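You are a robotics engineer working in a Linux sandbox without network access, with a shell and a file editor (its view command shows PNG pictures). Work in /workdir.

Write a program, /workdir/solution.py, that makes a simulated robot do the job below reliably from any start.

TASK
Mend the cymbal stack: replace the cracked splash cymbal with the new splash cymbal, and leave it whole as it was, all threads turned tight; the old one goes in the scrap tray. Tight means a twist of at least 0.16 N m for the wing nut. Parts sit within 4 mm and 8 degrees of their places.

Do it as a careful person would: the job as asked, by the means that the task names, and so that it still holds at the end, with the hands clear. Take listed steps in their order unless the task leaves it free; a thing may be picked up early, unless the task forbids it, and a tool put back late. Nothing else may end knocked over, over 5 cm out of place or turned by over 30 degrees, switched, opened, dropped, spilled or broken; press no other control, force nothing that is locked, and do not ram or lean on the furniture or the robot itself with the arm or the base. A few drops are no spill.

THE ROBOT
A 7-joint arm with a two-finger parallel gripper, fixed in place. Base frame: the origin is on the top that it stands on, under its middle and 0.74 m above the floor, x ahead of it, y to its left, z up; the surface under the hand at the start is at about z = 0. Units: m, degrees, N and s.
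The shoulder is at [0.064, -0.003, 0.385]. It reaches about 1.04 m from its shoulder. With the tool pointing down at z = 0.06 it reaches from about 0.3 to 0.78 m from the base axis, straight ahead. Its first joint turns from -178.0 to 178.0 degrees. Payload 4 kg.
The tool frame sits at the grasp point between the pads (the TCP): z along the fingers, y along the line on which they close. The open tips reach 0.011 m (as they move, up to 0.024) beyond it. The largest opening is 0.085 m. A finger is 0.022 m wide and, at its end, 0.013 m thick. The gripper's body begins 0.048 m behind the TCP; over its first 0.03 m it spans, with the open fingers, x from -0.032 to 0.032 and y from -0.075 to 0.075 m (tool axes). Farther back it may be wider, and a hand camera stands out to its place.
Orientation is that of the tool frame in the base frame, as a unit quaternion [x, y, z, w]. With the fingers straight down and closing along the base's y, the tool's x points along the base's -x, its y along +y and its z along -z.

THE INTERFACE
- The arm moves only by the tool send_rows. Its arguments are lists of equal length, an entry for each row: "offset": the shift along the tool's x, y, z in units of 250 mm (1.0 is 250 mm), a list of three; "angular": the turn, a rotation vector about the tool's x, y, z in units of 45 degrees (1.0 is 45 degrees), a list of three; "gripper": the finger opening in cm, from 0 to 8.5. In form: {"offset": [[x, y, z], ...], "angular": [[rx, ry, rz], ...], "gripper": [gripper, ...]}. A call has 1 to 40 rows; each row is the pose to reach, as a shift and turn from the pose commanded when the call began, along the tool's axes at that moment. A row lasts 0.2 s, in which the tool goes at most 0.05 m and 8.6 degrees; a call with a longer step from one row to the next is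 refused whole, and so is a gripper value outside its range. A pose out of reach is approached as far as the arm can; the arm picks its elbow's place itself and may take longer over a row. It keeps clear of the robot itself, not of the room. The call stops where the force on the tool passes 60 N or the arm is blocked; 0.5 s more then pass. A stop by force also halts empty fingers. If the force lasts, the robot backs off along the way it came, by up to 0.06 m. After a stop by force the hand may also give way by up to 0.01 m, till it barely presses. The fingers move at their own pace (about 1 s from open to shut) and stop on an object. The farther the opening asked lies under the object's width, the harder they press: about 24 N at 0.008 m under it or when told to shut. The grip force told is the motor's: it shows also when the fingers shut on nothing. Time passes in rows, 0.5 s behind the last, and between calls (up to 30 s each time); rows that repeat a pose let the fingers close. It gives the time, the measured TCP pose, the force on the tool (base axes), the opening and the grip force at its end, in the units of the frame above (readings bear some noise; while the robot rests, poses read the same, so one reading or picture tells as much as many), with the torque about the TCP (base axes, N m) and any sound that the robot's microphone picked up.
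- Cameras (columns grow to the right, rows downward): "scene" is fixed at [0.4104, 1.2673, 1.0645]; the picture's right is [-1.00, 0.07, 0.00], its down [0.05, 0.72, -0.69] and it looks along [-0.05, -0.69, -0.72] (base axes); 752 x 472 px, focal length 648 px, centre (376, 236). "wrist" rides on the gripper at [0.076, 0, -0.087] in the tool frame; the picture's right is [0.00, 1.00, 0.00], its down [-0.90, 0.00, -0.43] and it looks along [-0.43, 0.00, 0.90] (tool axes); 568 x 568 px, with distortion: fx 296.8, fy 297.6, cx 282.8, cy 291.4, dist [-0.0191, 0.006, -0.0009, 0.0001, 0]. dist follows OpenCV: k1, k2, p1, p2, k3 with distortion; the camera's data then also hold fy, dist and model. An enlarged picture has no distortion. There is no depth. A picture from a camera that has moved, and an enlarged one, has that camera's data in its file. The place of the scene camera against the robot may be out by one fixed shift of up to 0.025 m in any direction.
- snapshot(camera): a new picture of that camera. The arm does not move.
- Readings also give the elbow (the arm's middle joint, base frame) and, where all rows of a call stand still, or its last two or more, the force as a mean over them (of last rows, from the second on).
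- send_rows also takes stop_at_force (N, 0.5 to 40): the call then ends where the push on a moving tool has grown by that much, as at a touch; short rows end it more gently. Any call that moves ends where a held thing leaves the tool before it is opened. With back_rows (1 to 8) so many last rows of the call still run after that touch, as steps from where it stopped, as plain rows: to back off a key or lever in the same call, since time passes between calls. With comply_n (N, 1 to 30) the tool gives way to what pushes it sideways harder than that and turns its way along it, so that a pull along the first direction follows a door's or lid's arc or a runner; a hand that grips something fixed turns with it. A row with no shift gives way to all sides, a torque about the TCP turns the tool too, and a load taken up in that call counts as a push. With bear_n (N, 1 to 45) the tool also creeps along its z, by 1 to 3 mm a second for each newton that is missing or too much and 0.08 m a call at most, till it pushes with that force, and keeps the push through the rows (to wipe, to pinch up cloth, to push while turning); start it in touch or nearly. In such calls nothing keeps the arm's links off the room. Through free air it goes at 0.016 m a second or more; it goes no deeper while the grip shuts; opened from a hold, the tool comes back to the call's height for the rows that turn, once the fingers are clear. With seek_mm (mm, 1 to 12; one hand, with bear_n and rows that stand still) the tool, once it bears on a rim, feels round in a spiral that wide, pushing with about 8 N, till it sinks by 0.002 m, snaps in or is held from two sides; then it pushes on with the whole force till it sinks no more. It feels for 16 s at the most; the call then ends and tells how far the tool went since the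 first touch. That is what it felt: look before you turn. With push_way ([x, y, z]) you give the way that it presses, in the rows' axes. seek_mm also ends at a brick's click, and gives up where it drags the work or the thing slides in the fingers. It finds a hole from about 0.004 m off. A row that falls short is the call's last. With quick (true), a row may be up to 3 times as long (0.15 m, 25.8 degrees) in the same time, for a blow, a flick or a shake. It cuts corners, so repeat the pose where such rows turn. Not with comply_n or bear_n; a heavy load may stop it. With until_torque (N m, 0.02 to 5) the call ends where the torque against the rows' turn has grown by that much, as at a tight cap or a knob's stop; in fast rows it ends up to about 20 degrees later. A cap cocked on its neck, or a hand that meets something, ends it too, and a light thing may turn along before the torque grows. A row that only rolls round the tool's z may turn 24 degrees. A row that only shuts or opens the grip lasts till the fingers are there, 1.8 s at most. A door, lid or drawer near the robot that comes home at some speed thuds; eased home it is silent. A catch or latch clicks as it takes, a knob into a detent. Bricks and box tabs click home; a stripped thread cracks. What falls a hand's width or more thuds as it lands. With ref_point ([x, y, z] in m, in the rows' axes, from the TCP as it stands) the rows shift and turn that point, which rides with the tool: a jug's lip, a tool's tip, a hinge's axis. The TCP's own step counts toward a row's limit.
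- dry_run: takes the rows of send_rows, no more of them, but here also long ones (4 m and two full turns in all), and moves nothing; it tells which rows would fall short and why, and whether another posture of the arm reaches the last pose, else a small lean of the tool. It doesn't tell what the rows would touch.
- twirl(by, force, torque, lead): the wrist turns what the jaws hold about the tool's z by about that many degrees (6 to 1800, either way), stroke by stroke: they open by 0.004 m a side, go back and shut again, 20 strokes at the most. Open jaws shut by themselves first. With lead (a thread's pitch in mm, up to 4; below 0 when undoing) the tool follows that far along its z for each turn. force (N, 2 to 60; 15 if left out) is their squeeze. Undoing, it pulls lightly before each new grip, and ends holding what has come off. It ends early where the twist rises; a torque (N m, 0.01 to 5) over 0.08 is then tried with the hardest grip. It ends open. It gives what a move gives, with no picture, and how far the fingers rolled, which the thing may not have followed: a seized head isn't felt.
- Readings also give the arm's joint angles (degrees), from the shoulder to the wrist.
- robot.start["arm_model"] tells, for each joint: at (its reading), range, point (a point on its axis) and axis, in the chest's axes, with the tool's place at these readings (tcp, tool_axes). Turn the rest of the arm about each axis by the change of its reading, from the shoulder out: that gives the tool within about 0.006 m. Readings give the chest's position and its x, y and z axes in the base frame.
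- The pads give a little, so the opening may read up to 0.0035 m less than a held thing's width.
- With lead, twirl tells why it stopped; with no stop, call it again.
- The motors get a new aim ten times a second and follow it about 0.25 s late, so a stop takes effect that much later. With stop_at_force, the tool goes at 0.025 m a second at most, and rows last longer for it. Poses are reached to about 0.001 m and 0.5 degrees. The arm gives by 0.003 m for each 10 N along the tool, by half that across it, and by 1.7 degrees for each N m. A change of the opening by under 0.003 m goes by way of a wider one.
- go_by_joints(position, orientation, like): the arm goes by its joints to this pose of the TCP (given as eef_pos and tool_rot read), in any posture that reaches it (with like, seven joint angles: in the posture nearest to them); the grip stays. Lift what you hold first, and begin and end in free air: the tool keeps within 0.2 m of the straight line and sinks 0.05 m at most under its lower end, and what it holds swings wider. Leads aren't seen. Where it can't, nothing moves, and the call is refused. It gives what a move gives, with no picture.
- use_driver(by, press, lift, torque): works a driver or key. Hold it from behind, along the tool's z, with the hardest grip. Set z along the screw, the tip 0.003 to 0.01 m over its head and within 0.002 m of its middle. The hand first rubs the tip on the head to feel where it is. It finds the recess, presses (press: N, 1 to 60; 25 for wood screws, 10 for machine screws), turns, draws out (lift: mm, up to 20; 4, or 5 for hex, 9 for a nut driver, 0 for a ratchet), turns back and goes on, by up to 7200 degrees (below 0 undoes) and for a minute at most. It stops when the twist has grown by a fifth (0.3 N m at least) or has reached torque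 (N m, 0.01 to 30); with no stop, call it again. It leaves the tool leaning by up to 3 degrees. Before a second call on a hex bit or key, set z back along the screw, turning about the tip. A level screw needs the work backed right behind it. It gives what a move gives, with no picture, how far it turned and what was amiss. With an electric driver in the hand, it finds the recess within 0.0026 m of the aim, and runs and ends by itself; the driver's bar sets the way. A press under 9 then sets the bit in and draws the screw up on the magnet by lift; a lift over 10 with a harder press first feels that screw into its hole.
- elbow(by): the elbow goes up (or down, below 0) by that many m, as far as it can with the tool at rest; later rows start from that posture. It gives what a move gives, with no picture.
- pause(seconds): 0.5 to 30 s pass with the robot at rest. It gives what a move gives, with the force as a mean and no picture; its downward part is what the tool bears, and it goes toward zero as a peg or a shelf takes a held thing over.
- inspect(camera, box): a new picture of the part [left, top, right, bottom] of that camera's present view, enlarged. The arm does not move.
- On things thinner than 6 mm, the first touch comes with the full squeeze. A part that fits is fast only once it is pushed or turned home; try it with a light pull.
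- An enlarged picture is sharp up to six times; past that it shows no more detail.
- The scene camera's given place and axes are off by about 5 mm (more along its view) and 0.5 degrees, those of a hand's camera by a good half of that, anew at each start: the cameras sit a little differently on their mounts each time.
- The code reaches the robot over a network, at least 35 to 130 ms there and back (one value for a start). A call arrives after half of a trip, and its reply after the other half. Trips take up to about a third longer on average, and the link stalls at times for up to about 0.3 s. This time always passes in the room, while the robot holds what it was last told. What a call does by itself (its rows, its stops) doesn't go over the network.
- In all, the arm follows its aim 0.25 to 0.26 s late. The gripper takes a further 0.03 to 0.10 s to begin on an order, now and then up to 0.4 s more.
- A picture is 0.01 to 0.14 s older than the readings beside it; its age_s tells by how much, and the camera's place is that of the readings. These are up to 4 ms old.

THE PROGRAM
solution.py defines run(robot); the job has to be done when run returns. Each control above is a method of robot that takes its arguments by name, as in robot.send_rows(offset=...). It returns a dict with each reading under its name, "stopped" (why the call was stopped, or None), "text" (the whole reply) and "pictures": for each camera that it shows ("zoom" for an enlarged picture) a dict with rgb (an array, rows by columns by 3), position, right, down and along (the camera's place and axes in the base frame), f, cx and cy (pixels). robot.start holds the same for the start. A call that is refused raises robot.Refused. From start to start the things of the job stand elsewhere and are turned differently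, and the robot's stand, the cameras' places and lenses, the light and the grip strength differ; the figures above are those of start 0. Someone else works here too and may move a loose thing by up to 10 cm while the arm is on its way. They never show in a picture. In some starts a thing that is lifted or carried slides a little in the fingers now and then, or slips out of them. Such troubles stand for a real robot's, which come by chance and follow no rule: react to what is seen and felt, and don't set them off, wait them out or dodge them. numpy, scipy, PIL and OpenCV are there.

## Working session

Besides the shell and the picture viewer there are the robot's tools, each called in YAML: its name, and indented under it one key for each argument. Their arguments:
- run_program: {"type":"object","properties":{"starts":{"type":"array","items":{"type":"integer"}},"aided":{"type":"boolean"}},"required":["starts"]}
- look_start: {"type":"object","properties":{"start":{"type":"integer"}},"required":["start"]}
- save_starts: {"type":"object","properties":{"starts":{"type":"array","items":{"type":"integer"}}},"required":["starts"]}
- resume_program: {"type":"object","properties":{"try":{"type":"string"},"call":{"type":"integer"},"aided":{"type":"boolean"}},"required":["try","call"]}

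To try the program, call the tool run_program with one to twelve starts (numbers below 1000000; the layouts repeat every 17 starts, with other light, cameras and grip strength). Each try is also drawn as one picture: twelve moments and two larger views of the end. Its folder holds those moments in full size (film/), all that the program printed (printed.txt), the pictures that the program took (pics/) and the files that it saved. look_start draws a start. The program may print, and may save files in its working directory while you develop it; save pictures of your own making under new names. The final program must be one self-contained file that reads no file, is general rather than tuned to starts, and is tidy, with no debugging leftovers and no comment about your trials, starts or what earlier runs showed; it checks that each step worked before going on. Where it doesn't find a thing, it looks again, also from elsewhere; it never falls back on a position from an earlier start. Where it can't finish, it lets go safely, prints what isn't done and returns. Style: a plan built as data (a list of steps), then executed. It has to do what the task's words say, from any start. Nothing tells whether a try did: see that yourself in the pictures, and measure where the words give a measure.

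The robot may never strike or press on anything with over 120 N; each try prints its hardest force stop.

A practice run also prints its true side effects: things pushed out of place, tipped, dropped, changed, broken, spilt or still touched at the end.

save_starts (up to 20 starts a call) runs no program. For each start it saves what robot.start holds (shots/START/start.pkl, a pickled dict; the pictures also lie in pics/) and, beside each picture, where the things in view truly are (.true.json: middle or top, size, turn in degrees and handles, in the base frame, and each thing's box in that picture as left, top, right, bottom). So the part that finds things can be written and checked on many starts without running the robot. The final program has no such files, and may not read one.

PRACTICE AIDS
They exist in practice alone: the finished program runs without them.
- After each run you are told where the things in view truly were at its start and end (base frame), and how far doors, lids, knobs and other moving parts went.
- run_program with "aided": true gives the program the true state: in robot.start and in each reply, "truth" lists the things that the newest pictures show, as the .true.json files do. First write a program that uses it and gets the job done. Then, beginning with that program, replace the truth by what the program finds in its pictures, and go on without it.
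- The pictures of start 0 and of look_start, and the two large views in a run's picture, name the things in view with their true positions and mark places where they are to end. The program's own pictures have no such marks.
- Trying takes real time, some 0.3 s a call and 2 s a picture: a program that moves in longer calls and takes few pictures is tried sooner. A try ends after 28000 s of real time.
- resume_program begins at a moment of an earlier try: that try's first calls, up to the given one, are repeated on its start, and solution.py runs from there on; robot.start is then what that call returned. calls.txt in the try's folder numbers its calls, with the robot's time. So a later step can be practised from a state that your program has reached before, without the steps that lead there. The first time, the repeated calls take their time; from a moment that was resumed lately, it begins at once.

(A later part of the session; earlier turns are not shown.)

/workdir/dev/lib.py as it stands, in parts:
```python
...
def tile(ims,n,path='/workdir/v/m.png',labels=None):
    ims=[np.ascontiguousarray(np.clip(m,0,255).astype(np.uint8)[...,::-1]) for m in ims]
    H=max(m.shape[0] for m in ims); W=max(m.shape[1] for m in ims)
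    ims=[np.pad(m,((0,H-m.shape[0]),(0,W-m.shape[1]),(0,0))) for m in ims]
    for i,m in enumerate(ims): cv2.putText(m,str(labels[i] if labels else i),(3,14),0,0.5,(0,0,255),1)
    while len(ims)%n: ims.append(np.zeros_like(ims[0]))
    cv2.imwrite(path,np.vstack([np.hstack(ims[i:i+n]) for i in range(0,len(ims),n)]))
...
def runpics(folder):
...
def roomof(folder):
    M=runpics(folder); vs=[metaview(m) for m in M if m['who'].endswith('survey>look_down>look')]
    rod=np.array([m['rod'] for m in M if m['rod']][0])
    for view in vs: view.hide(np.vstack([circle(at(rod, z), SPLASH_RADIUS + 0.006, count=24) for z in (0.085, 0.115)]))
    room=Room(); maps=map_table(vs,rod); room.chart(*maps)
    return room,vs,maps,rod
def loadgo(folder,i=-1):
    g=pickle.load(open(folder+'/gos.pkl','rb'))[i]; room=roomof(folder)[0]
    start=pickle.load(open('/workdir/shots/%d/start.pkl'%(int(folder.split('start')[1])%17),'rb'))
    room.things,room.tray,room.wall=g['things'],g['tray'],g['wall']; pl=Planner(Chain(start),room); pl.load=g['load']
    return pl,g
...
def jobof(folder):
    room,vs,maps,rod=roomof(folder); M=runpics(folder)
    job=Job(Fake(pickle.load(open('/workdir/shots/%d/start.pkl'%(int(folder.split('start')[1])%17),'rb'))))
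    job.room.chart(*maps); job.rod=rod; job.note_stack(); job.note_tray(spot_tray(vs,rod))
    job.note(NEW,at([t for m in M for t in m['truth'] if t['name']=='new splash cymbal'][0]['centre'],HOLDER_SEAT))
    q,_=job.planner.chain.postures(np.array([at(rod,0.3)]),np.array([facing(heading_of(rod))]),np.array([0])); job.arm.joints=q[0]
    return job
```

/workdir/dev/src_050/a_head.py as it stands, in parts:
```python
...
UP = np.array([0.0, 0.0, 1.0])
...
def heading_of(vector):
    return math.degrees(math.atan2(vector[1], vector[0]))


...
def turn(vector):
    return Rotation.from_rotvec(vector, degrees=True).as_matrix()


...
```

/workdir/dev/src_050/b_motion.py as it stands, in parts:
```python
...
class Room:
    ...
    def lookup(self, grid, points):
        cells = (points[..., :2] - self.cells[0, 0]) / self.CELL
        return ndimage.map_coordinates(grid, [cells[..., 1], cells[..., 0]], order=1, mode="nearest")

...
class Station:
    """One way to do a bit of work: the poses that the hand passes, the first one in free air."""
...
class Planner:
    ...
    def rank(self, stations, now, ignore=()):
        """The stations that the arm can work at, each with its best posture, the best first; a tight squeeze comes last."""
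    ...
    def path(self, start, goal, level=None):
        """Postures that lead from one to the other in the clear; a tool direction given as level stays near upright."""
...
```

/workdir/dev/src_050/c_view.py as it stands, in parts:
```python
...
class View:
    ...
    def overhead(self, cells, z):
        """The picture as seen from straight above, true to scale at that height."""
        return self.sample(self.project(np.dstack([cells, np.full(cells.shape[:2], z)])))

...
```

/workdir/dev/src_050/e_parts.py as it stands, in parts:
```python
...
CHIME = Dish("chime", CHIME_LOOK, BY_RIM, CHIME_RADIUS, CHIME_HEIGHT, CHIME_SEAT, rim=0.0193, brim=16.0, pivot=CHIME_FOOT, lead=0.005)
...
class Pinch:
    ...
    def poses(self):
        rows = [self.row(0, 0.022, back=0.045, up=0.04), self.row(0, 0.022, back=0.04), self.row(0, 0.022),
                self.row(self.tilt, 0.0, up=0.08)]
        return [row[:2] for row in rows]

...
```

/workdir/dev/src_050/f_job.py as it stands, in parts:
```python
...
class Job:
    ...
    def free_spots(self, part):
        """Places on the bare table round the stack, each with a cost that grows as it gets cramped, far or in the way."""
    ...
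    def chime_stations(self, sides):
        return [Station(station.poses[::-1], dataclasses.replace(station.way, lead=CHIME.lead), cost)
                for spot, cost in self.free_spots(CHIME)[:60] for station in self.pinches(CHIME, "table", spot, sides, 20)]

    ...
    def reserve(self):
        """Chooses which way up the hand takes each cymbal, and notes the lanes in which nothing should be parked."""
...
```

```bash
cd /workdir; cat dev/tr.sh; cat dev/lib.py; grep -n "chime\|TROUBLE\|go cost" runs/055_start90/trace.txt | cut -c1-260 | tail -50
```

```text
#!/bin/bash
# tr.sh run from to [exclude-regex]
awk -v a=$2 -v b=$3 '{ if ($1 ~ /^[0-9]+$/) n=$1; if (n>=a && n<=b) print }' /workdir/runs/$1/trace.txt | grep -vE "${4:-zzzz}" | sed -E 's/>shift>move|>move|>go>go/ /; s/stopped in row ([0-9]+): the (force|torque).*/STOP\1/; s/ PIC([0-9]+) .*/ PIC\1/; s/, /,/g; s/  +/ /g' | cut -c1-${W:-170}
import glob,pickle,sys,os,time
src=''.join(open(f).read() for f in sorted(glob.glob('/workdir/src/[a-y]_*.py')))
exec(compile(src,'sol','exec'))
np.set_printoptions(precision=2,suppress=True,linewidth=200)
def logs():
    for s in range(17):
        d=pickle.load(open(glob.glob(f'/workdir/runs/01[78]_start{s}/log.pkl')[0],'rb')); T={}
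        for e in d['log']:
            for t in e['truth']: T.setdefault(t['name'],t)
        yield s,d,T
CAMERA_PLACE=np.array([0.076,0,-0.087]); CAMERA_AXES=np.array([[0.0, -0.9029, -0.4299], [1.0, 0.0, 0.0], [0.0, -0.4299, 0.9029]])
NOM=(CAMERA_PLACE,Rotation.from_matrix(CAMERA_AXES).as_matrix())
def mkview(e,mount=NOM):
    v=View(e['pic'],mount,e['tcp'],e['tool']); v.hide_hand(e['gap']); return v
def tile(ims,n,path='/workdir/v/m.png',labels=None):
    ims=[np.ascontiguousarray(np.clip(m,0,255).astype(np.uint8)[...,::-1]) for m in ims]
    H=max(m.shape[0] for m in ims); W=max(m.shape[1] for m in ims)
    ims=[np.pad(m,((0,H-m.shape[0]),(0,W-m.shape[1]),(0,0))) for m in ims]
    for i,m in enumerate(ims): cv2.putText(m,str(labels[i] if labels else i),(3,14),0,0.5,(0,0,255),1)
    while len(ims)%n: ims.append(np.zeros_like(ims[0]))
    cv2.imwrite(path,np.vstack([np.hstack(ims[i:i+n]) for i in range(0,len(ims),n)]))
def dots(im,px,col=(0,255,0)):
    for p in np.round(px).astype(int).reshape(-1,2):
        if 0<=p[0]<im.shape[1] and 0<=p[1]<im.shape[0]: im[max(p[1]-1,0):p[1]+1,max(p[0]-1,0):p[0]+1]=col
import json
def loadpic(path):
    d=json.load(open(path.replace('.png','.json'))); d['rgb']=cv2.imread(path)[...,::-1].copy(); return d
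def fileview(path,gap,mount=NOM):
    pic=loadpic(path); p,A=camera_pose(pic); tool=A@NOM[1].T
    v=View(pic,mount,p-tool@NOM[0],tool); v.hide_hand(gap); return v
def runpics(folder):
    meta=json.load(open(folder+'/meta.json')); calls=open(folder+'/calls.txt').read()
    files=sorted(f for f in glob.glob(folder+'/pics/*.png') if not os.path.basename(f).startswith('000'))
    files.sort(key=lambda f:int(os.path.basename(f).split('_')[0]))
    assert len(files)==len(meta),(len(files),len(meta))
    for m,f in zip(meta,files):
        m['file']=f; m['tcp']=np.array(m['tcp']); m['tool']=Rotation.from_quat(m['rot']).as_matrix()
        m['T']={}
        for t in m['truth']: m['T'].setdefault(t['name'],[]).append(t)
    return meta
def metaview(m,mount=None):
    pic=loadpic(m['file']); v=View(pic,mount or [np.array(x) for x in m['mount']],m['tcp'],m['tool']); v.hide_hand(m['gap']); return v

def roomof(folder):
    M=runpics(folder); vs=[metaview(m) for m in M if m['who'].endswith('survey>look_down>look')]
    rod=np.array([m['rod'] for m in M if m['rod']][0])
    for view in vs: view.hide(np.vstack([circle(at(rod, z), SPLASH_RADIUS + 0.006, count=24) for z in (0.085, 0.115)]))
    room=Room(); maps=map_table(vs,rod); room.chart(*maps)
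    return room,vs,maps,rod
def loadgo(folder,i=-1):
    g=pickle.load(open(folder+'/gos.pkl','rb'))[i]; room=roomof(folder)[0]
    start=pickle.load(open('/workdir/shots/%d/start.pkl'%(int(folder.split('start')[1])%17),'rb'))
    room.things,room.tray,room.wall=g['things'],g['tray'],g['wall']; pl=Planner(Chain(start),room); pl.load=g['load']
    return pl,g
class Fake:
    def __init__(s,st): s.start=st
def jobof(folder):
    room,vs,maps,rod=roomof(folder); M=runpics(folder)
    job=Job(Fake(pickle.load(open('/workdir/shots/%d/start.pkl'%(int(folder.split('start')[1])%17),'rb'))))
    job.room.chart(*maps); job.rod=rod; job.note_stack(); job.note_tray(spot_tray(vs,rod))
    job.note(NEW,at([t for m in M for t in m['truth'] if t['name']=='new splash cymbal'][0]['centre'],HOLDER_SEAT))
    q,_=job.planner.chain.postures(np.array([at(rod,0.3)]),np.array([facing(heading_of(rod))]),np.array([0])); job.arm.joints=q[0]
    return job
21:13 29 attempt>measure>look [459.8, 345.5, 229.7] h42 F[0.1, -0.1, -1.4] T-0.02 g85.4/0 PIC5 new[297, 186, 74]/0 chime[396, 353, 131]/0 felt[396, 353, 129]/0 nut[396, 353, 147]/0 cracked[396, 353, 101]/0 
23:15 30 attempt>measure>look [399.9, 343.8, 204.4] h42 F[-0.5, -0.3, 0.4] T0.0 g85.4/0 PIC6 new[297, 186, 74]/0 chime[396, 353, 131]/0 felt[396, 353, 129]/0 nut[396, 353, 147]/0 cracked[396, 353, 101]/0 
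29:   go cost 0.1 of 12 cpu 0.1
30:17 50 attempt>unscrew>grip_nut>look_down>look [419.1, 304.8, 268.2] h30 F[-0.2, -0.1, 0.8] T0.0 g85.4/0 PIC7 new[297, 186, 74]/0 chime[396, 353, 131]/0 felt[396, 353, 129]/0 nut[396, 353, 147]/0 cracked[396, 353, 101]/0 
33:18 50 attempt>unscrew>grip_nut>look [419.1, 304.8, 268.2] h30 F[-0.2, -0.1, 0.8] T0.0 g85.4/0 PIC8 new[297, 186, 74]/0 chime[396, 353, 131]/0 felt[396, 353, 129]/0 nut[396, 353, 147]/0 cracked[396, 353, 101]/0 
37:   go cost 0.7 of 12 cpu 0.1
122:   go cost 2.0 of 240 cpu 0.9
131:   go cost 0.5 of 102 cpu 0.5
132:113 235 attempt>take_dish>confirm>look [321.7, 421.7, 191.5] h-43 F[0.2, -0.1, 0.2] T0.0 g21.6/0 PIC9 new[297, 186, 74]/0 felt[396, 353, 115]/0 chime[396, 353, 131]/0 felt[396, 353, 129]/0 nut[445, 529, 12]/0 cracked[396, 353, 101]/0 
140:   go cost 111.7 of 320 cpu 3.1
147:   go cost 0.6 of 12 cpu 0.1
149:128 269 attempt>take_knob>confirm>look [396.3, 353.8, 208.6] h-30 F[0.1, 0.0, -0.1] T-0.02 g52.1/0 PIC10 felt[396, 354, 101]/0 new[297, 186, 74]/0 felt[396, 354, 115]/0 chime[548, 181, 10]/0 felt[547, 180, 8]/0 nut[445, 529, 12]/0 cracked[396, 354, 101]/0 
155:   go cost 3.1 of 240 cpu 0.5
165:   go cost 1.9 of 204 cpu 1.2
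166:143 302 attempt>take_dish>confirm>look [296.0, 412.2, 142.9] h-33 F[-0.4, 0.6, -0.3] T0.03 g22.0/0 PIC11 new[297, 186, 74]/0 felt[622, 254, 6]/0 chime[548, 181, 10]/0 felt[547, 180, 8]/0 nut[445, 529, 12]/0 cracked[396, 354, 101]/0 
179:   go cost 0.5 of 376 cpu 5.4
180:156 327 attempt>scrap>look [552.3, 462.9, 151.8] h169 F[0.6, 0.5, -1.6] T-0.03 g1.7/17 PIC12 new[297, 186, 74]/0 felt[622, 254, 6]/0 chime[548, 181, 10]/0 felt[547, 180, 8]/0 nut[445, 529, 12]/0 cracked[615, 452, 121]/32 
185:161 339 attempt>check_tray>look [509.4, 469.4, 139.3] h170 F[0.8, -0.3, 0.1] T0.0 g30.5/0 PIC13 new[297, 186, 74]/0 felt[622, 254, 6]/0 chime[548, 181, 10]/0 felt[547, 180, 8]/0 nut[445, 529, 12]/0 cracked[640, 448, 13]/0 
190:   go cost 0.2 of 12 cpu 0.1
191:165 346 attempt>take_dish>locate>look_down>look [309.1, 152.4, 329.8] h20 F[-1.3, 1.1, -1.4] T-0.02 g30.5/0 PIC14 felt[396, 354, 101]/0 new[297, 186, 74]/0 felt[622, 254, 6]/0 chime[548, 181, 10]/0 felt[547, 180, 8]/0 nut[445, 529, 12]/0 cracked[640, 448, 
196:   go cost 1.4 of 408 cpu 1.9
197:169 354 attempt>take_dish>confirm>look [235.5, 284.1, 115.1] h120 F[-1.0, -0.5, -0.7] T-0.01 g22.4/0 PIC15 new[297, 186, 74]/0 felt[622, 254, 6]/0 chime[548, 181, 10]/0 felt[547, 180, 8]/0 nut[445, 529, 12]/0 cracked[640, 448, 13]/0 
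206:   go cost 2.0 of 102 cpu 0.8
207:178 370 attempt>stack>look [331.0, 382.6, 184.4] h-25 F[0.2, -1.4, -1.1] T0.01 g2.5/18 PIC16 felt[396, 354, 101]/0 new[397, 354, 183]/7 felt[622, 254, 6]/0 chime[548, 181, 10]/0 felt[547, 180, 8]/0 nut[445, 529, 12]/0 cracked[640, 448, 13]/0 
210:179 370 attempt>stack>thread>sh>sight_hold>look [331.0, 382.6, 184.4] h-25 F[0.2, -1.4, -1.1] T0.01 g2.5/18 PIC17 felt[396, 354, 101]/0 new[397, 354, 183]/7 felt[622, 254, 6]/0 chime[548, 181, 10]/0 felt[547, 180, 8]/0 nut[445, 529, 12]/0 cracked[640, 448,
224:   go cost 0.3 of 12 cpu 0.1
225:192 395 attempt>take_knob>locate>look_down>look [602.8, 221.3, 248.8] h-24 F[0.4, -0.3, -0.4] T0.02 g21.9/0 PIC18 felt[395, 354, 101]/0 new[396, 354, 101]/0 felt[622, 254, 6]/0 chime[548, 181, 10]/0 felt[547, 180, 8]/0 nut[445, 529, 12]/0 cracked[640, 448,
228:   go cost 0.3 of 84 cpu 0.2
230:195 398 attempt>take_knob>confirm>look [621.7, 253.5, 100.0] h-30 F[0.1, 0.0, -0.1] T0.0 g52.0/0 PIC19 felt[395, 354, 101]/0 new[396, 354, 101]/0 felt[622, 254, 6]/0 chime[548, 181, 10]/0 felt[547, 180, 8]/0 nut[445, 529, 12]/0 cracked[640, 448, 13]/0 
237:   go cost 0.4 of 12 cpu 0.4
238:202 410 attempt>stack>look [396.0, 353.0, 215.1] h-0 F[-0.1, 0.2, -0.1] T0.0 g38.4/22 PIC20 new[396, 354, 101]/0 felt[396, 354, 197]/0 chime[548, 181, 10]/0 felt[547, 180, 8]/0 nut[445, 529, 12]/0 cracked[640, 448, 13]/0 
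241:203 410 attempt>stack>thread>sh>sight_hold>look [396.0, 353.0, 215.1] h-0 F[-0.1, 0.2, -0.1] T0.0 g38.4/22 PIC21 felt[395, 354, 101]/0 new[396, 354, 101]/0 felt[396, 354, 197]/0 chime[548, 181, 10]/0 felt[547, 180, 8]/0 nut[445, 529, 12]/0 cracked[640, 448
252:   go cost 0.5 of 12 cpu 0.0
253:213 434 attempt>take_dish>locate>look_down>look [550.9, 215.4, 249.0] h-180 F[-0.1, -0.2, 0.3] T0.0 g52.1/0 PIC22 new[396, 354, 101]/0 felt[397, 354, 115]/0 chime[548, 181, 10]/0 felt[547, 180, 8]/0 nut[445, 529, 12]/0 cracked[640, 448, 13]/0 
256:   TROUBLE ('no clear way for the arm',)
258:   go cost 0.0 of 12 cpu 0.1
259:216 438 attempt>take_dish>locate>look_down>look [551.8, 218.7, 249.1] h-180 F[-0.4, 0.0, -1.1] T-0.01 g21.9/0 PIC23 new[396, 354, 101]/0 felt[397, 354, 115]/0 chime[548, 181, 10]/0 felt[547, 180, 8]/0 nut[445, 529, 12]/0 cracked[640, 448, 13]/0 
262:   TROUBLE ('no clear way for the arm',)
264:   go cost 0.0 of 12 cpu 0.1
265:219 440 attempt>take_dish>locate>look_down>look [551.9, 218.6, 249.2] h-180 F[0.0, 0.0, 0.5] T0.0 g21.9/0 PIC24 new[396, 354, 101]/0 felt[397, 354, 115]/0 chime[548, 181, 10]/0 felt[547, 180, 8]/0 nut[445, 529, 12]/0 cracked[640, 448, 13]/0 
268:   TROUBLE ('no clear way for the arm',)
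270:   go cost 0.0 of 12 cpu 0.1
271:222 444 attempt>take_dish>locate>look_down>look [551.9, 218.6, 249.1] h-180 F[-0.4, 0.2, -0.4] T0.0 g21.9/0 PIC25 new[396, 354, 101]/0 felt[397, 354, 115]/0 chime[548, 181, 10]/0 felt[547, 180, 8]/0 nut[445, 529, 12]/0 cracked[640, 448, 13]/0 
274:   TROUBLE ('no clear way for the arm',)
276:   go cost 0.0 of 12 cpu 0.1
277:225 446 attempt>take_dish>locate>look_down>look [551.9, 218.6, 249.2] h-180 F[0.1, 0.2, 0.9] T-0.02 g21.9/0 PIC26 new[396, 354, 101]/0 felt[397, 354, 115]/0 chime[548, 181, 10]/0 felt[547, 180, 8]/0 nut[445, 529, 12]/0 cracked[640, 448, 13]/0 
280:   TROUBLE ('no clear way for the arm',)
282:   go cost 0.0 of 12 cpu 0.1
283:228 449 attempt>take_dish>locate>look_down>look [551.9, 218.6, 249.2] h-180 F[-0.1, -0.3, 0.5] T0.03 g21.9/0 PIC27 new[396, 354, 101]/0 felt[397, 354, 115]/0 chime[548, 181, 10]/0 felt[547, 180, 8]/0 nut[445, 529, 12]/0 cracked[640, 448, 13]/0 
286:   TROUBLE ('no clear way for the arm',)
```

View /workdir/runs/055_start90/film.png

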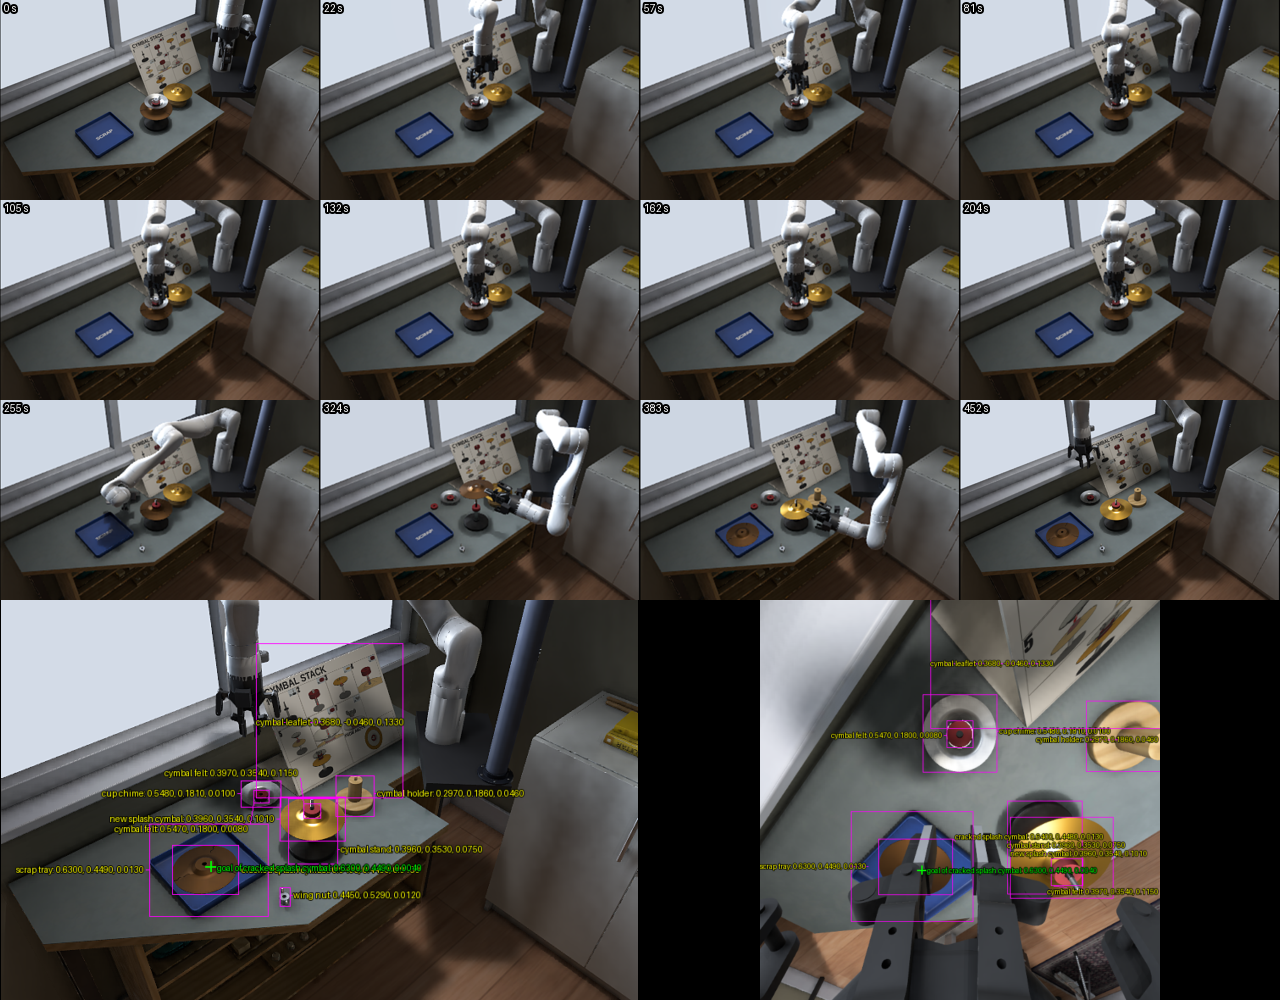

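```bash
cd /workdir; cat > dev/t40.py <<'E'
import sys; sys.path.insert(0,'/workdir/dev')
from lib import *
f='/workdir/runs/'+sys.argv[1]
room,vs,maps,rod=roomof(f)
cells,table,floor,chart=maps
ims=[v.overhead(cells,0.0)[0]*v.overhead(cells,0.0)[1][...,None] for v in vs]
m=np.zeros((*table.shape,3)); m[table]=(90,160,90); m[floor]=(140,90,40); m[chart]=(255,255,255)
m[np.abs(cells@room.wall[0]-room.wall[1])<0.003]=(255,0,0)
G=pickle.load(open(f+'/gos.pkl','rb'))
ims=[cv2.resize(x.astype('f4'),None,fx=2,fy=2,interpolation=cv2.INTER_NEAREST)[::-1] for x in ims+[m]]
tile(ims,2)
for i,g in enumerate(G): print(i,g['n'],len(g['stations']),list(g['things']))
E
python3 dev/t40.py 055_start90 | head -14; sed -n 118,146p runs/055_start90/trace.txt | cut -c1-200; for r in runs/0*_start{5,22,39,56,73}; do [ -f $r/trace.txt ] && echo $r $(grep "go cost" $r/trace.txt | awk '{print $3}' | tr '\n' ' '); done
```

```text
0 2 2 []
1 4 1 ['stack']
2 6 6 ['stack', 'new splash', 'holder']
3 15 12 ['stack', 'new splash', 'holder']
4 19 12 ['stack', 'new splash', 'holder']
5 100 240 ['stack', 'new splash', 'holder']
6 109 102 ['stack', 'new splash', 'holder', 'wing nut']
7 118 320 ['stack', 'new splash', 'holder', 'wing nut']
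8 124 12 ['stack', 'new splash', 'holder', 'wing nut', 'chime']
9 132 240 ['stack', 'new splash', 'holder', 'wing nut', 'chime']
10 138 204 ['stack', 'new splash', 'holder', 'wing nut', 'chime', 'middle felt']
11 153 376 ['stack', 'new splash', 'holder', 'wing nut', 'chime', 'middle felt']
12 161 12 ['stack', 'new splash', 'holder', 'wing nut', 'chime', 'middle felt']
13 166 408 ['stack', 'new splash', 'holder', 'wing nut', 'chime', 'middle felt']
101 208 attempt>park>go>go [396.9, 353.2, 260.6] h132 F[0.6, -0.1, 0.0] T0.03 g20.3/22 q[12, 49, -65, 89, 46, 72, 138] dq0 
102 211 attempt>park>go>go [421.8, 410.6, 223.9] h82 F[0.5, -0.3, -0.7] T-0.02 g20.3/23 q[32, 52, -34, 67, 24, 76, 107] dq1 
103 213 attempt>park>go>go [445.9, 528.1, 259.5] h42 F[-0.1, -0.7, -0.6] T0.0 g20.3/22 q[54, 55, -1, 46, 1, 80, 78] dq1 
104 215 attempt>park>go>go [446.3, 528.3, 86.9] h42 F[0.2, -0.3, -0.1] T0.01 g20.3/22 q[53, 66, -2, 55, 2, 59, 77] dq2 
   go cost 2.0 of 240 cpu 0.9
105 217 attempt>park>sink>shift>move [446.2, 527.7, 41.8] h42 F[0.1, -0.2, -0.3] T-0.02 g20.3/22 
106 220 attempt>park>sink>shift>move [445.5, 528.7, 27.2] h42 F[-0.5, -0.1, 0.8] T0.03 g20.3/23 stopped in row 12: the force on the tool changed by as much as was asked; the commanded pose now lies on
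107 221 attempt>park>grip>move [446.5, 528.6, 26.8] h42 F[-0.0, 0.1, 0.1] T0.02 g35.4/0 
108 222 attempt>park>shift>move [446.6, 527.4, 94.0] h42 F[-0.6, 0.0, -0.6] T-0.02 g35.4/0 
109 224 attempt>take_dish>move [447.1, 528.0, 94.6] h42 F[0.2, -0.3, 0.1] T0.01 g21.6/0 
110 226 attempt>take_dish>go>go [447.2, 527.9, 260.4] h42 F[-0.2, -0.5, -0.6] T-0.02 g21.6/0 q[53, 55, -3, 45, 2, 80, 77] dq1 
111 233 attempt>take_dish>go>go [321.2, 420.9, 259.5] h-43 F[-0.2, 0.4, 0.8] T0.0 g21.6/0 q[87, 67, 2, 65, 50, 105, -52] dq2 
112 235 attempt>take_dish>go>go [321.7, 421.7, 191.5] h-43 F[0.2, -0.1, 0.2] T0.0 g21.6/0 q[87, 74, 2, 62, 49, 102, -55] dq2 
   go cost 0.5 of 102 cpu 0.5
113 235 attempt>take_dish>confirm>look [321.7, 421.7, 191.5] h-43 F[0.2, -0.1, 0.2] T0.0 g21.6/0 PIC9 new[297, 186, 74]/0 felt[396, 353, 115]/0 chime[396, 353, 131]/0 felt[396, 353, 129]/0 nut[445, 52
114 236 attempt>take_dish>move [325.0, 418.8, 160.3] h-43 F[1.1, 0.8, 0.3] T0.01 g21.6/0 
115 237 attempt>take_dish>move [330.1, 413.6, 148.1] h-43 F[0.4, 0.1, 0.3] T0.01 g21.6/0 
116 240 attempt>take_dish>move [354.1, 391.2, 148.4] h-43 F[-0.9, -0.2, -0.2] T0.0 g21.6/0 
117 242 attempt>take_dish [353.2, 392.5, 141.8] h-43 F[-0.1, -0.7, -0.0] T0.02 g2.7/18 
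118 244 attempt>take_dish>lift>shift>move [353.4, 393.1, 221.9] h-43 F[0.0, 0.4, -2.0] T0.02 g2.7/18 
119 250 attempt>park>go>go [548.0, 224.8, 219.3] h-92 F[-0.1, 0.6, -1.7] T-0.01 g2.7/18 q[47, 68, 13, 46, 25, 101, -43] dq0 
120 251 attempt>park>go>go [547.9, 225.0, 133.0] h-92 F[0.1, -0.6, -1.4] T-0.04 g2.7/19 q[47, 75, 12, 46, 23, 95, -47] dq0 
   go cost 111.7 of 320 cpu 3.1
121 255 attempt>park>sink>shift>move [548.7, 226.6, 59.9] h-92 F[0.8, 0.2, -0.3] T0.03 g2.7/18 
122 257 attempt>park>sink>shift>move [548.7, 225.0, 51.4] h-92 F[0.1, -0.3, 0.1] T-0.01 g2.7/18 stopped in row 6: the force on the tool changed by as much as was asked; the commanded pose now lies on 
123 262 attempt>park>leave_rim [549.5, 277.9, 28.4] h-92 F[0.1, -0.7, -0.4] T0.03 g13.0/0 
124 263 attempt>park>leave_rim>move [550.4, 277.3, 68.4] h-92 F[0.8, 0.7, 0.0] T-0.03 g13.0/0 
125 265 attempt>take_knob>go>go [513.2, 328.0, 129.3] h-57 F[0.0, 0.7, 0.9] T-0.02 g13.0/0 q[47, 64, 6, 57, 11, 78, -16] dq0 
126 268 attempt>take_knob>go>go [396.6, 352.8, 208.6] h-30 F[0.4, -0.6, 0.1] T0.02 g13.0/0 q[45, 36, -2, 94, 1, 49, 13] dq2 
runs/019_start5
runs/023_start39 0.1 0.6 1.5 0.1 0.7 0.8 0.2 5.0 1.4 3.2 1.9 0.8 0.2 1.4 2.0 0.5 1.0 0.5 0.1 0.5 1.7 0.2 0.8 0.9 0.3
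runs/024_start56 0.1 0.6 1.5 0.1 0.7 1.9 0.4 11.3 1.4 1.5 2.3 0.2 0.2 1.3 1.9 0.2 0.1 0.5 3.2 7.1 1.7 1.9 1.7 1.7 1.7 10.9
runs/030_start56 0.1 0.6 1.5 0.1 0.7 0.8 0.2 5.0 1.4 3.5 1.9 0.8 0.2 1.4 1.9 0.4 0.9 0.1 11.8 1.9 1.5 4.2 0.5 0.1 0.6 1.7 0.2 0.6 0.9 0.2
runs/031_start73 0.1 0.6 1.5 0.1 0.7 0.8 0.2 4.7 1.4 2.9 1.9 0.7 0.2 1.3 2.0 0.8 1.4 0.5 0.1 0.6 1.7 0.2 0.7 0.9 0.2
```

View /workdir/v/m.png

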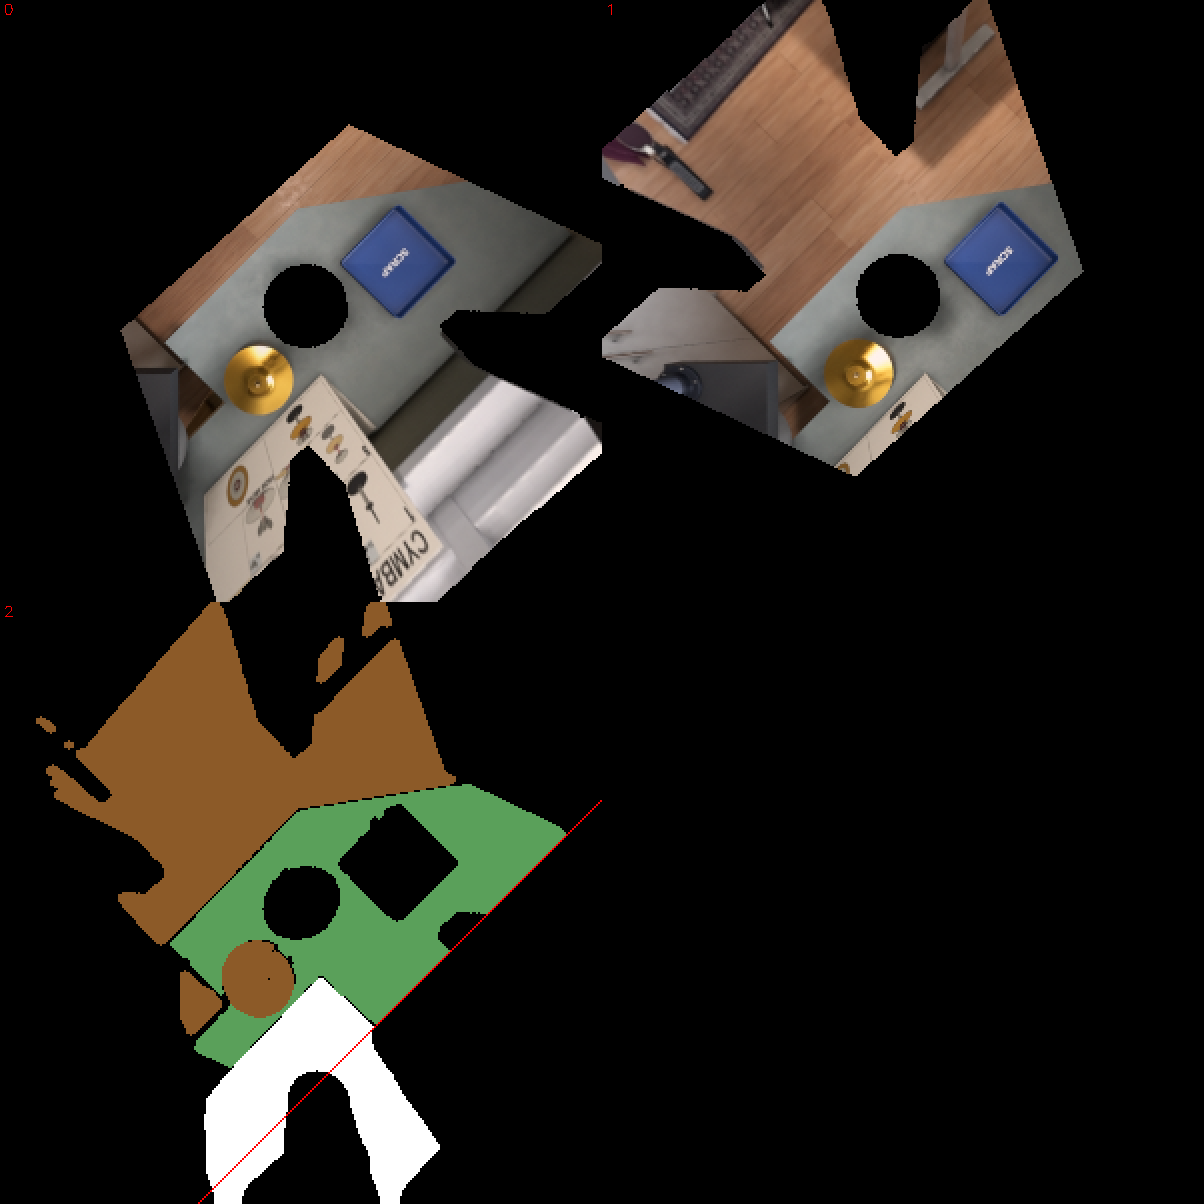

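```bash
cd /workdir; grep -B3 -A1 "go cost" runs/031_start73/trace.txt | grep -A4 -B1 "park>go" | cut -c1-170 | sed -n 1,22p; cat > dev/t41.py <<'E'
import sys; sys.path.insert(0,'/workdir/dev')
from lib import *
f='/workdir/runs/'+sys.argv[1]
pl,g=loadgo(f,int(sys.argv[2]))
st=[Station(p,None,c) for p,c in g['stations']]
R=pl.rank(st,g['joints'],g['k'].get('ignore',()))
print(len(R))
for s in R[:10]: print(round(s.cost,1),s.poses[1][0],round(heading_of(s.poses[0][1][:,2])),s.posture)
job=jobof(f); job.reserve()
print(job.sides and {k.name:v for k,v in job.sides.items()})
for p,c in job.free_spots(CHIME): print(p[:2],round(c,1),end='; ')
print()
for side in (1,-1):
    R=job.planner.rank(job.chime_stations((side,)),job.arm.joints,())
    print(side,[(round(s.cost,1),s.way.place[:2].round(3).tolist(),round(s.way.heading)) for s in R[:5]])
E
python3 dev/t41.py 055_start90 7
```

```text
--
96 206 attempt>park>go>go [445.4, 296.8, 226.3] h65 F[-0.2, 0.5, -0.9] T0.04 g21.1/42 q[19, 44, -33, 84, 24, 68, 98] dq1 
97 209 attempt>park>go>go [546.0, 253.4, 259.5] h-3 F[0.4, -0.4, -0.2] T-0.01 g21.1/42 q[26, 40, -2, 77, 2, 64, 58] dq2 
98 211 attempt>park>go>go [545.9, 253.8, 86.5] h-3 F[-0.9, 0.1, 0.0] T-0.02 g21.1/42 q[27, 54, 0, 85, 1, 41, 59] dq1 
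   go cost 0.8 of 240 cpu 0.7
99 213 attempt>park>sink>shift>move [545.4, 252.8, 42.1] h-3 F[-1.4, -0.3, -0.1] T-0.02 g21.1/42 
--
105 225 attempt>take_dish>go>go [427.6, 319.6, 215.8] h63 F[-0.3, 0.8, -0.4] T-0.02 g21.9/0 q[55, 53, -3, 70, 28, 85, 92] dq3 
--
113 238 attempt>take_dish>lift>shift>move [353.2, 393.2, 221.6] h138 F[-0.4, -0.5, -1.0] T-0.02 g2.8/37 
114 240 attempt>park>go>go [352.9, 393.4, 260.6] h138 F[-0.6, 0.5, -1.6] T0.02 g2.8/37 q[83, 64, 0, 72, 53, 101, 126] dq0 
115 242 attempt>park>go>go [402.2, 544.3, 133.6] h160 F[0.7, -0.3, 0.0] T0.01 g2.8/37 q[79, 70, -1, 59, 54, 73, 143] dq1 
   go cost 4.7 of 112 cpu 0.7
116 246 attempt>park>sink>shift>move [403.4, 543.4, 57.9] h160 F[0.0, -0.1, -2.5] T-0.01 g2.8/37 
--
120 255 attempt>take_knob>move [352.0, 561.4, 69.4] h160 F[0.1, -0.0, -0.0] T0.03 g52.2/0 
--
128 270 attempt>take_knob>lift>shift>move [397.2, 354.0, 209.0] h60 F[0.5, -0.6, 0.2] T0.0 g36.4/24 
129 274 attempt>park>go>go [645.6, 228.1, 85.1] h105 F[-0.2, 0.0, 0.2] T0.0 g36.4/24 q[10, 66, -28, 62, 30, 58, 156] dq0 
   go cost 2.9 of 240 cpu 0.4
130 276 attempt>park>sink>shift>move [645.1, 228.1, 40.0] h105 F[-0.4, -0.4, -0.7] T0.0 g36.4/24 
--
3
111.7 [0.55 0.23 0.03] -92 [ 46.94  75.29  12.39  45.59  23.08  95.5  -47.13]
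135.0 [0.58 0.23 0.03] -73 [ 44.57  69.89   0.02  58.85  42.98  82.95 -46.01]
135.5 [0.61 0.27 0.03] -51 [ 47.65  65.86   0.02  69.61  55.1   67.55 -41.32]
{'cracked splash': -1, 'new splash': -1, 'chime': 1}
[0.54 0.23] 0.9; [0.57 0.2 ] 1.2; [0.57 0.23] 1.3; [0.59 0.2 ] 1.5; [0.54 0.25] 1.6; [0.54 0.2 ] 1.8; [0.52 0.23] 1.9; [0.59 0.23] 2.2; [0.57 0.18] 2.4; [0.57 0.25] 2.7; [0.54 0.28] 2.8; [0.59 0.18] 2.8; [0.62 0.2 ] 2.9; [0.62 0.23] 3.1; [0.64 0.23] 3.3; [0.52 0.2 ] 3.4; [0.52 0.25] 3.4; [0.49 0.23] 3.4; [0.54 0.18] 3.8; [0.57 0.15] 4.3; [0.59 0.25] 4.4; [0.59 0.15] 4.9; [0.62 0.18] 4.9; [0.64 0.2 ] 4.9; [0.67 0.23] 5.0; 
1 [(np.float64(11.8), [0.643, 0.203], -53), (np.float64(11.9), [0.593, 0.153], -76), (np.float64(12.3), [0.618, 0.178], -74), (np.float64(97.2), [0.668, 0.228], -51), (np.float64(113.5), [0.543, 0.178], -92)]
-1 [(np.float64(12.1), [0.618, 0.178], -74), (np.float64(96.3), [0.668, 0.228], -11), (np.float64(102.4), [0.593, 0.153], -76), (np.float64(107.0), [0.668, 0.228], -51), (np.float64(143.1), [0.618, 0.203], -72)]
```

```bash
cd /workdir; cat > dev/t42.py <<'E'
import sys; sys.path.insert(0,'/workdir/dev')
from lib import *
import re
for s in range(17):
    fs=glob.glob(f'/workdir/shots/{s}/pics/*.true.json'); T={}
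    for f in fs:
        d=json.load(open(f)); d=d if isinstance(d,list) else d.get('things',d)
        for t in d: T.setdefault(t['name'],t)
    for r in glob.glob('/workdir/runs/0[345]*_start*'):
        if int(r.split('start')[1])%17==s and os.path.exists(r+'/meta.json'):
            for m in json.load(open(r+'/meta.json'))[:6]:
                for t in m['truth']: T.setdefault(t['name'],t)
    st=T['cymbal stand']; c=np.array(st['centre'][:2]); yaw=st.get('yaw',st.get('turn')); R=turn(UP*yaw)[:2,:2]
    loc=lambda p:((np.array(p[:2])-c)@R).round(3).tolist()
    g=lambda n:(loc(T[n].get('centre',T[n].get('top'))),round((T[n].get('yaw',T[n].get('turn'))-yaw+180)%360-180)) if n in T else None
    start=pickle.load(open(f'/workdir/shots/{s}/start.pkl','rb'))
    print(s,yaw,'base',loc([0,0]),'new',g('new splash cymbal')[0],'tray',g('scrap tray'),'chart',g('cymbal leaflet'),'tcp',loc(start['eef_pos']))
E
python3 dev/t42.py
```

```text
0 -135.0 base [0.53, 0.02] new [0.215, 0.055] tray ([-0.242, 0.098], -3) chart ([0.291, 0.26], 0) tcp [0.074, -0.039]
1 135.0 base [0.53, 0.021] new [0.231, -0.035] tray ([-0.231, 0.091], 0) chart ([0.27, 0.255], -2) tcp [0.109, -0.323]
2 -135.0 base [0.53, 0.02] new [0.211, 0.013] tray ([-0.249, 0.136], -3) chart ([0.234, 0.24], -2) tcp [-0.012, 0.06]
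3 -135.0 base [0.53, 0.02] new [0.186, 0.05] tray ([-0.269, 0.112], -10) chart ([0.271, 0.26], 0) tcp [0.137, -0.189]
4 -135.0 base [0.53, 0.02] new [0.186, -0.063] tray ([-0.255, 0.127], 0) chart ([0.236, 0.253], 4) tcp [0.16, -0.251]
5 -135.0 base [0.53, -0.03] new [0.188, 0.048] tray ([-0.233, 0.098], 0) chart ([0.302, 0.262], 1) tcp [0.177, -0.326]
6 135.0 base [0.53, 0.02] new [0.217, 0.035] tray ([-0.23, 0.09], 0) chart ([0.306, 0.257], 1) tcp [0.038, -0.21]
7 135.0 base [0.48, 0.021] new [0.2, 0.045] tray ([-0.252, 0.11], -9) chart ([0.291, 0.259], -1) tcp [0.038, 0.258]
8 180.0 base [0.53, 0.02] new [0.221, -0.023] tray ([-0.255, 0.138], 4) chart ([0.232, 0.245], 0) tcp [0.044, -0.051]
9 -135.0 base [0.53, 0.02] new [0.194, -0.046] tray ([-0.255, 0.134], 10) chart ([0.223, 0.22], 3) tcp [0.104, 0.181]
10 90.0 base [-0.47, 0.12] new [0.233, -0.004] tray ([-0.23, 0.09], 0) chart ([0.298, 0.225], 7) tcp [-0.058, -0.084]
11 135.0 base [0.479, -0.03] new [0.194, -0.005] tray ([-0.257, 0.127], 5) chart ([0.243, 0.224], 6) tcp [0.05, 0.212]
12 -135.0 base [0.53, -0.03] new [0.209, 0.009] tray ([-0.259, 0.12], 7) chart ([0.269, 0.256], 3) tcp [-0.007, 0.062]
13 -135.0 base [0.53, 0.02] new [0.239, 0.044] tray ([-0.272, 0.11], -9) chart ([0.281, 0.258], 3) tcp [0.221, 0.325]
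14 -135.0 base [0.479, 0.02] new [0.196, 0.045] tray ([-0.245, 0.15], 2) chart ([0.246, 0.259], 1) tcp [0.047, -0.136]
15 -135.0 base [0.48, -0.03] new [0.197, -0.012] tray ([-0.247, 0.122], 0) chart ([0.229, 0.246], -1) tcp [0.171, 0.31]
16 -135.0 base [0.48, -0.03] new [0.193, 0.029] tray ([-0.247, 0.111], 4) chart ([0.302, 0.258], -2) tcp [0.07, -0.239]
```

```bash
cd /workdir; cat > dev/t43.py <<'E'
import sys; sys.path.insert(0,'/workdir/dev')
from lib import *
acc=np.zeros((2,240,300)); uv=np.dstack(np.meshgrid(np.arange(300)*0.005-0.85,np.arange(240)*0.005-0.55))
ims=[]
for r in sorted(glob.glob('/workdir/runs/055_start*')):
    room,vs,maps,rod=roomof(r); M=runpics(r)
    st=[t for m in M for t in m['truth'] if t['name']=='cymbal stand'][0]; yaw=st.get('yaw',st.get('turn')); R=turn(UP*yaw)[:2,:2]
    P=uv@R.T+st['centre'][:2]
    t,f,c=(room.lookup(m.astype('f4'),P)>0.5 for m in maps[1:])
    acc[0]+=t; acc[1]+=f
    m=np.zeros((*t.shape,3)); m[t]=(90,160,90); m[f]=(140,90,40); m[c]=(255,255,255); m[110,:]=m[:,170]=(0,0,255); ims.append(m[::-1])
m=np.dstack([acc[1]*20,acc[0]*20,0*acc[0]]); m[::20]+=40; m[:,10::20]+=40
tile(ims,4); cv2.imwrite('/workdir/v/n.png',cv2.resize(np.clip(m[::-1,:,::-1],0,255).astype('u1'),None,fx=3,fy=3,interpolation=0))
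h=cv2.convexHull(np.argwhere(acc[0]>=2)[:,::-1].astype(np.int32)); print(cv2.approxPolyDP(h,2,True)[:,0]*0.005+[-0.85,-0.55])
E
python3 dev/t43.py
```

```text
[[ 0.65  0.32]
 [ 0.04  0.35]
 [-0.59  0.35]
 [-0.6   0.24]
 [-0.56  0.14]
 [-0.16 -0.17]
 [ 0.3  -0.17]
 [ 0.53  0.05]]
```

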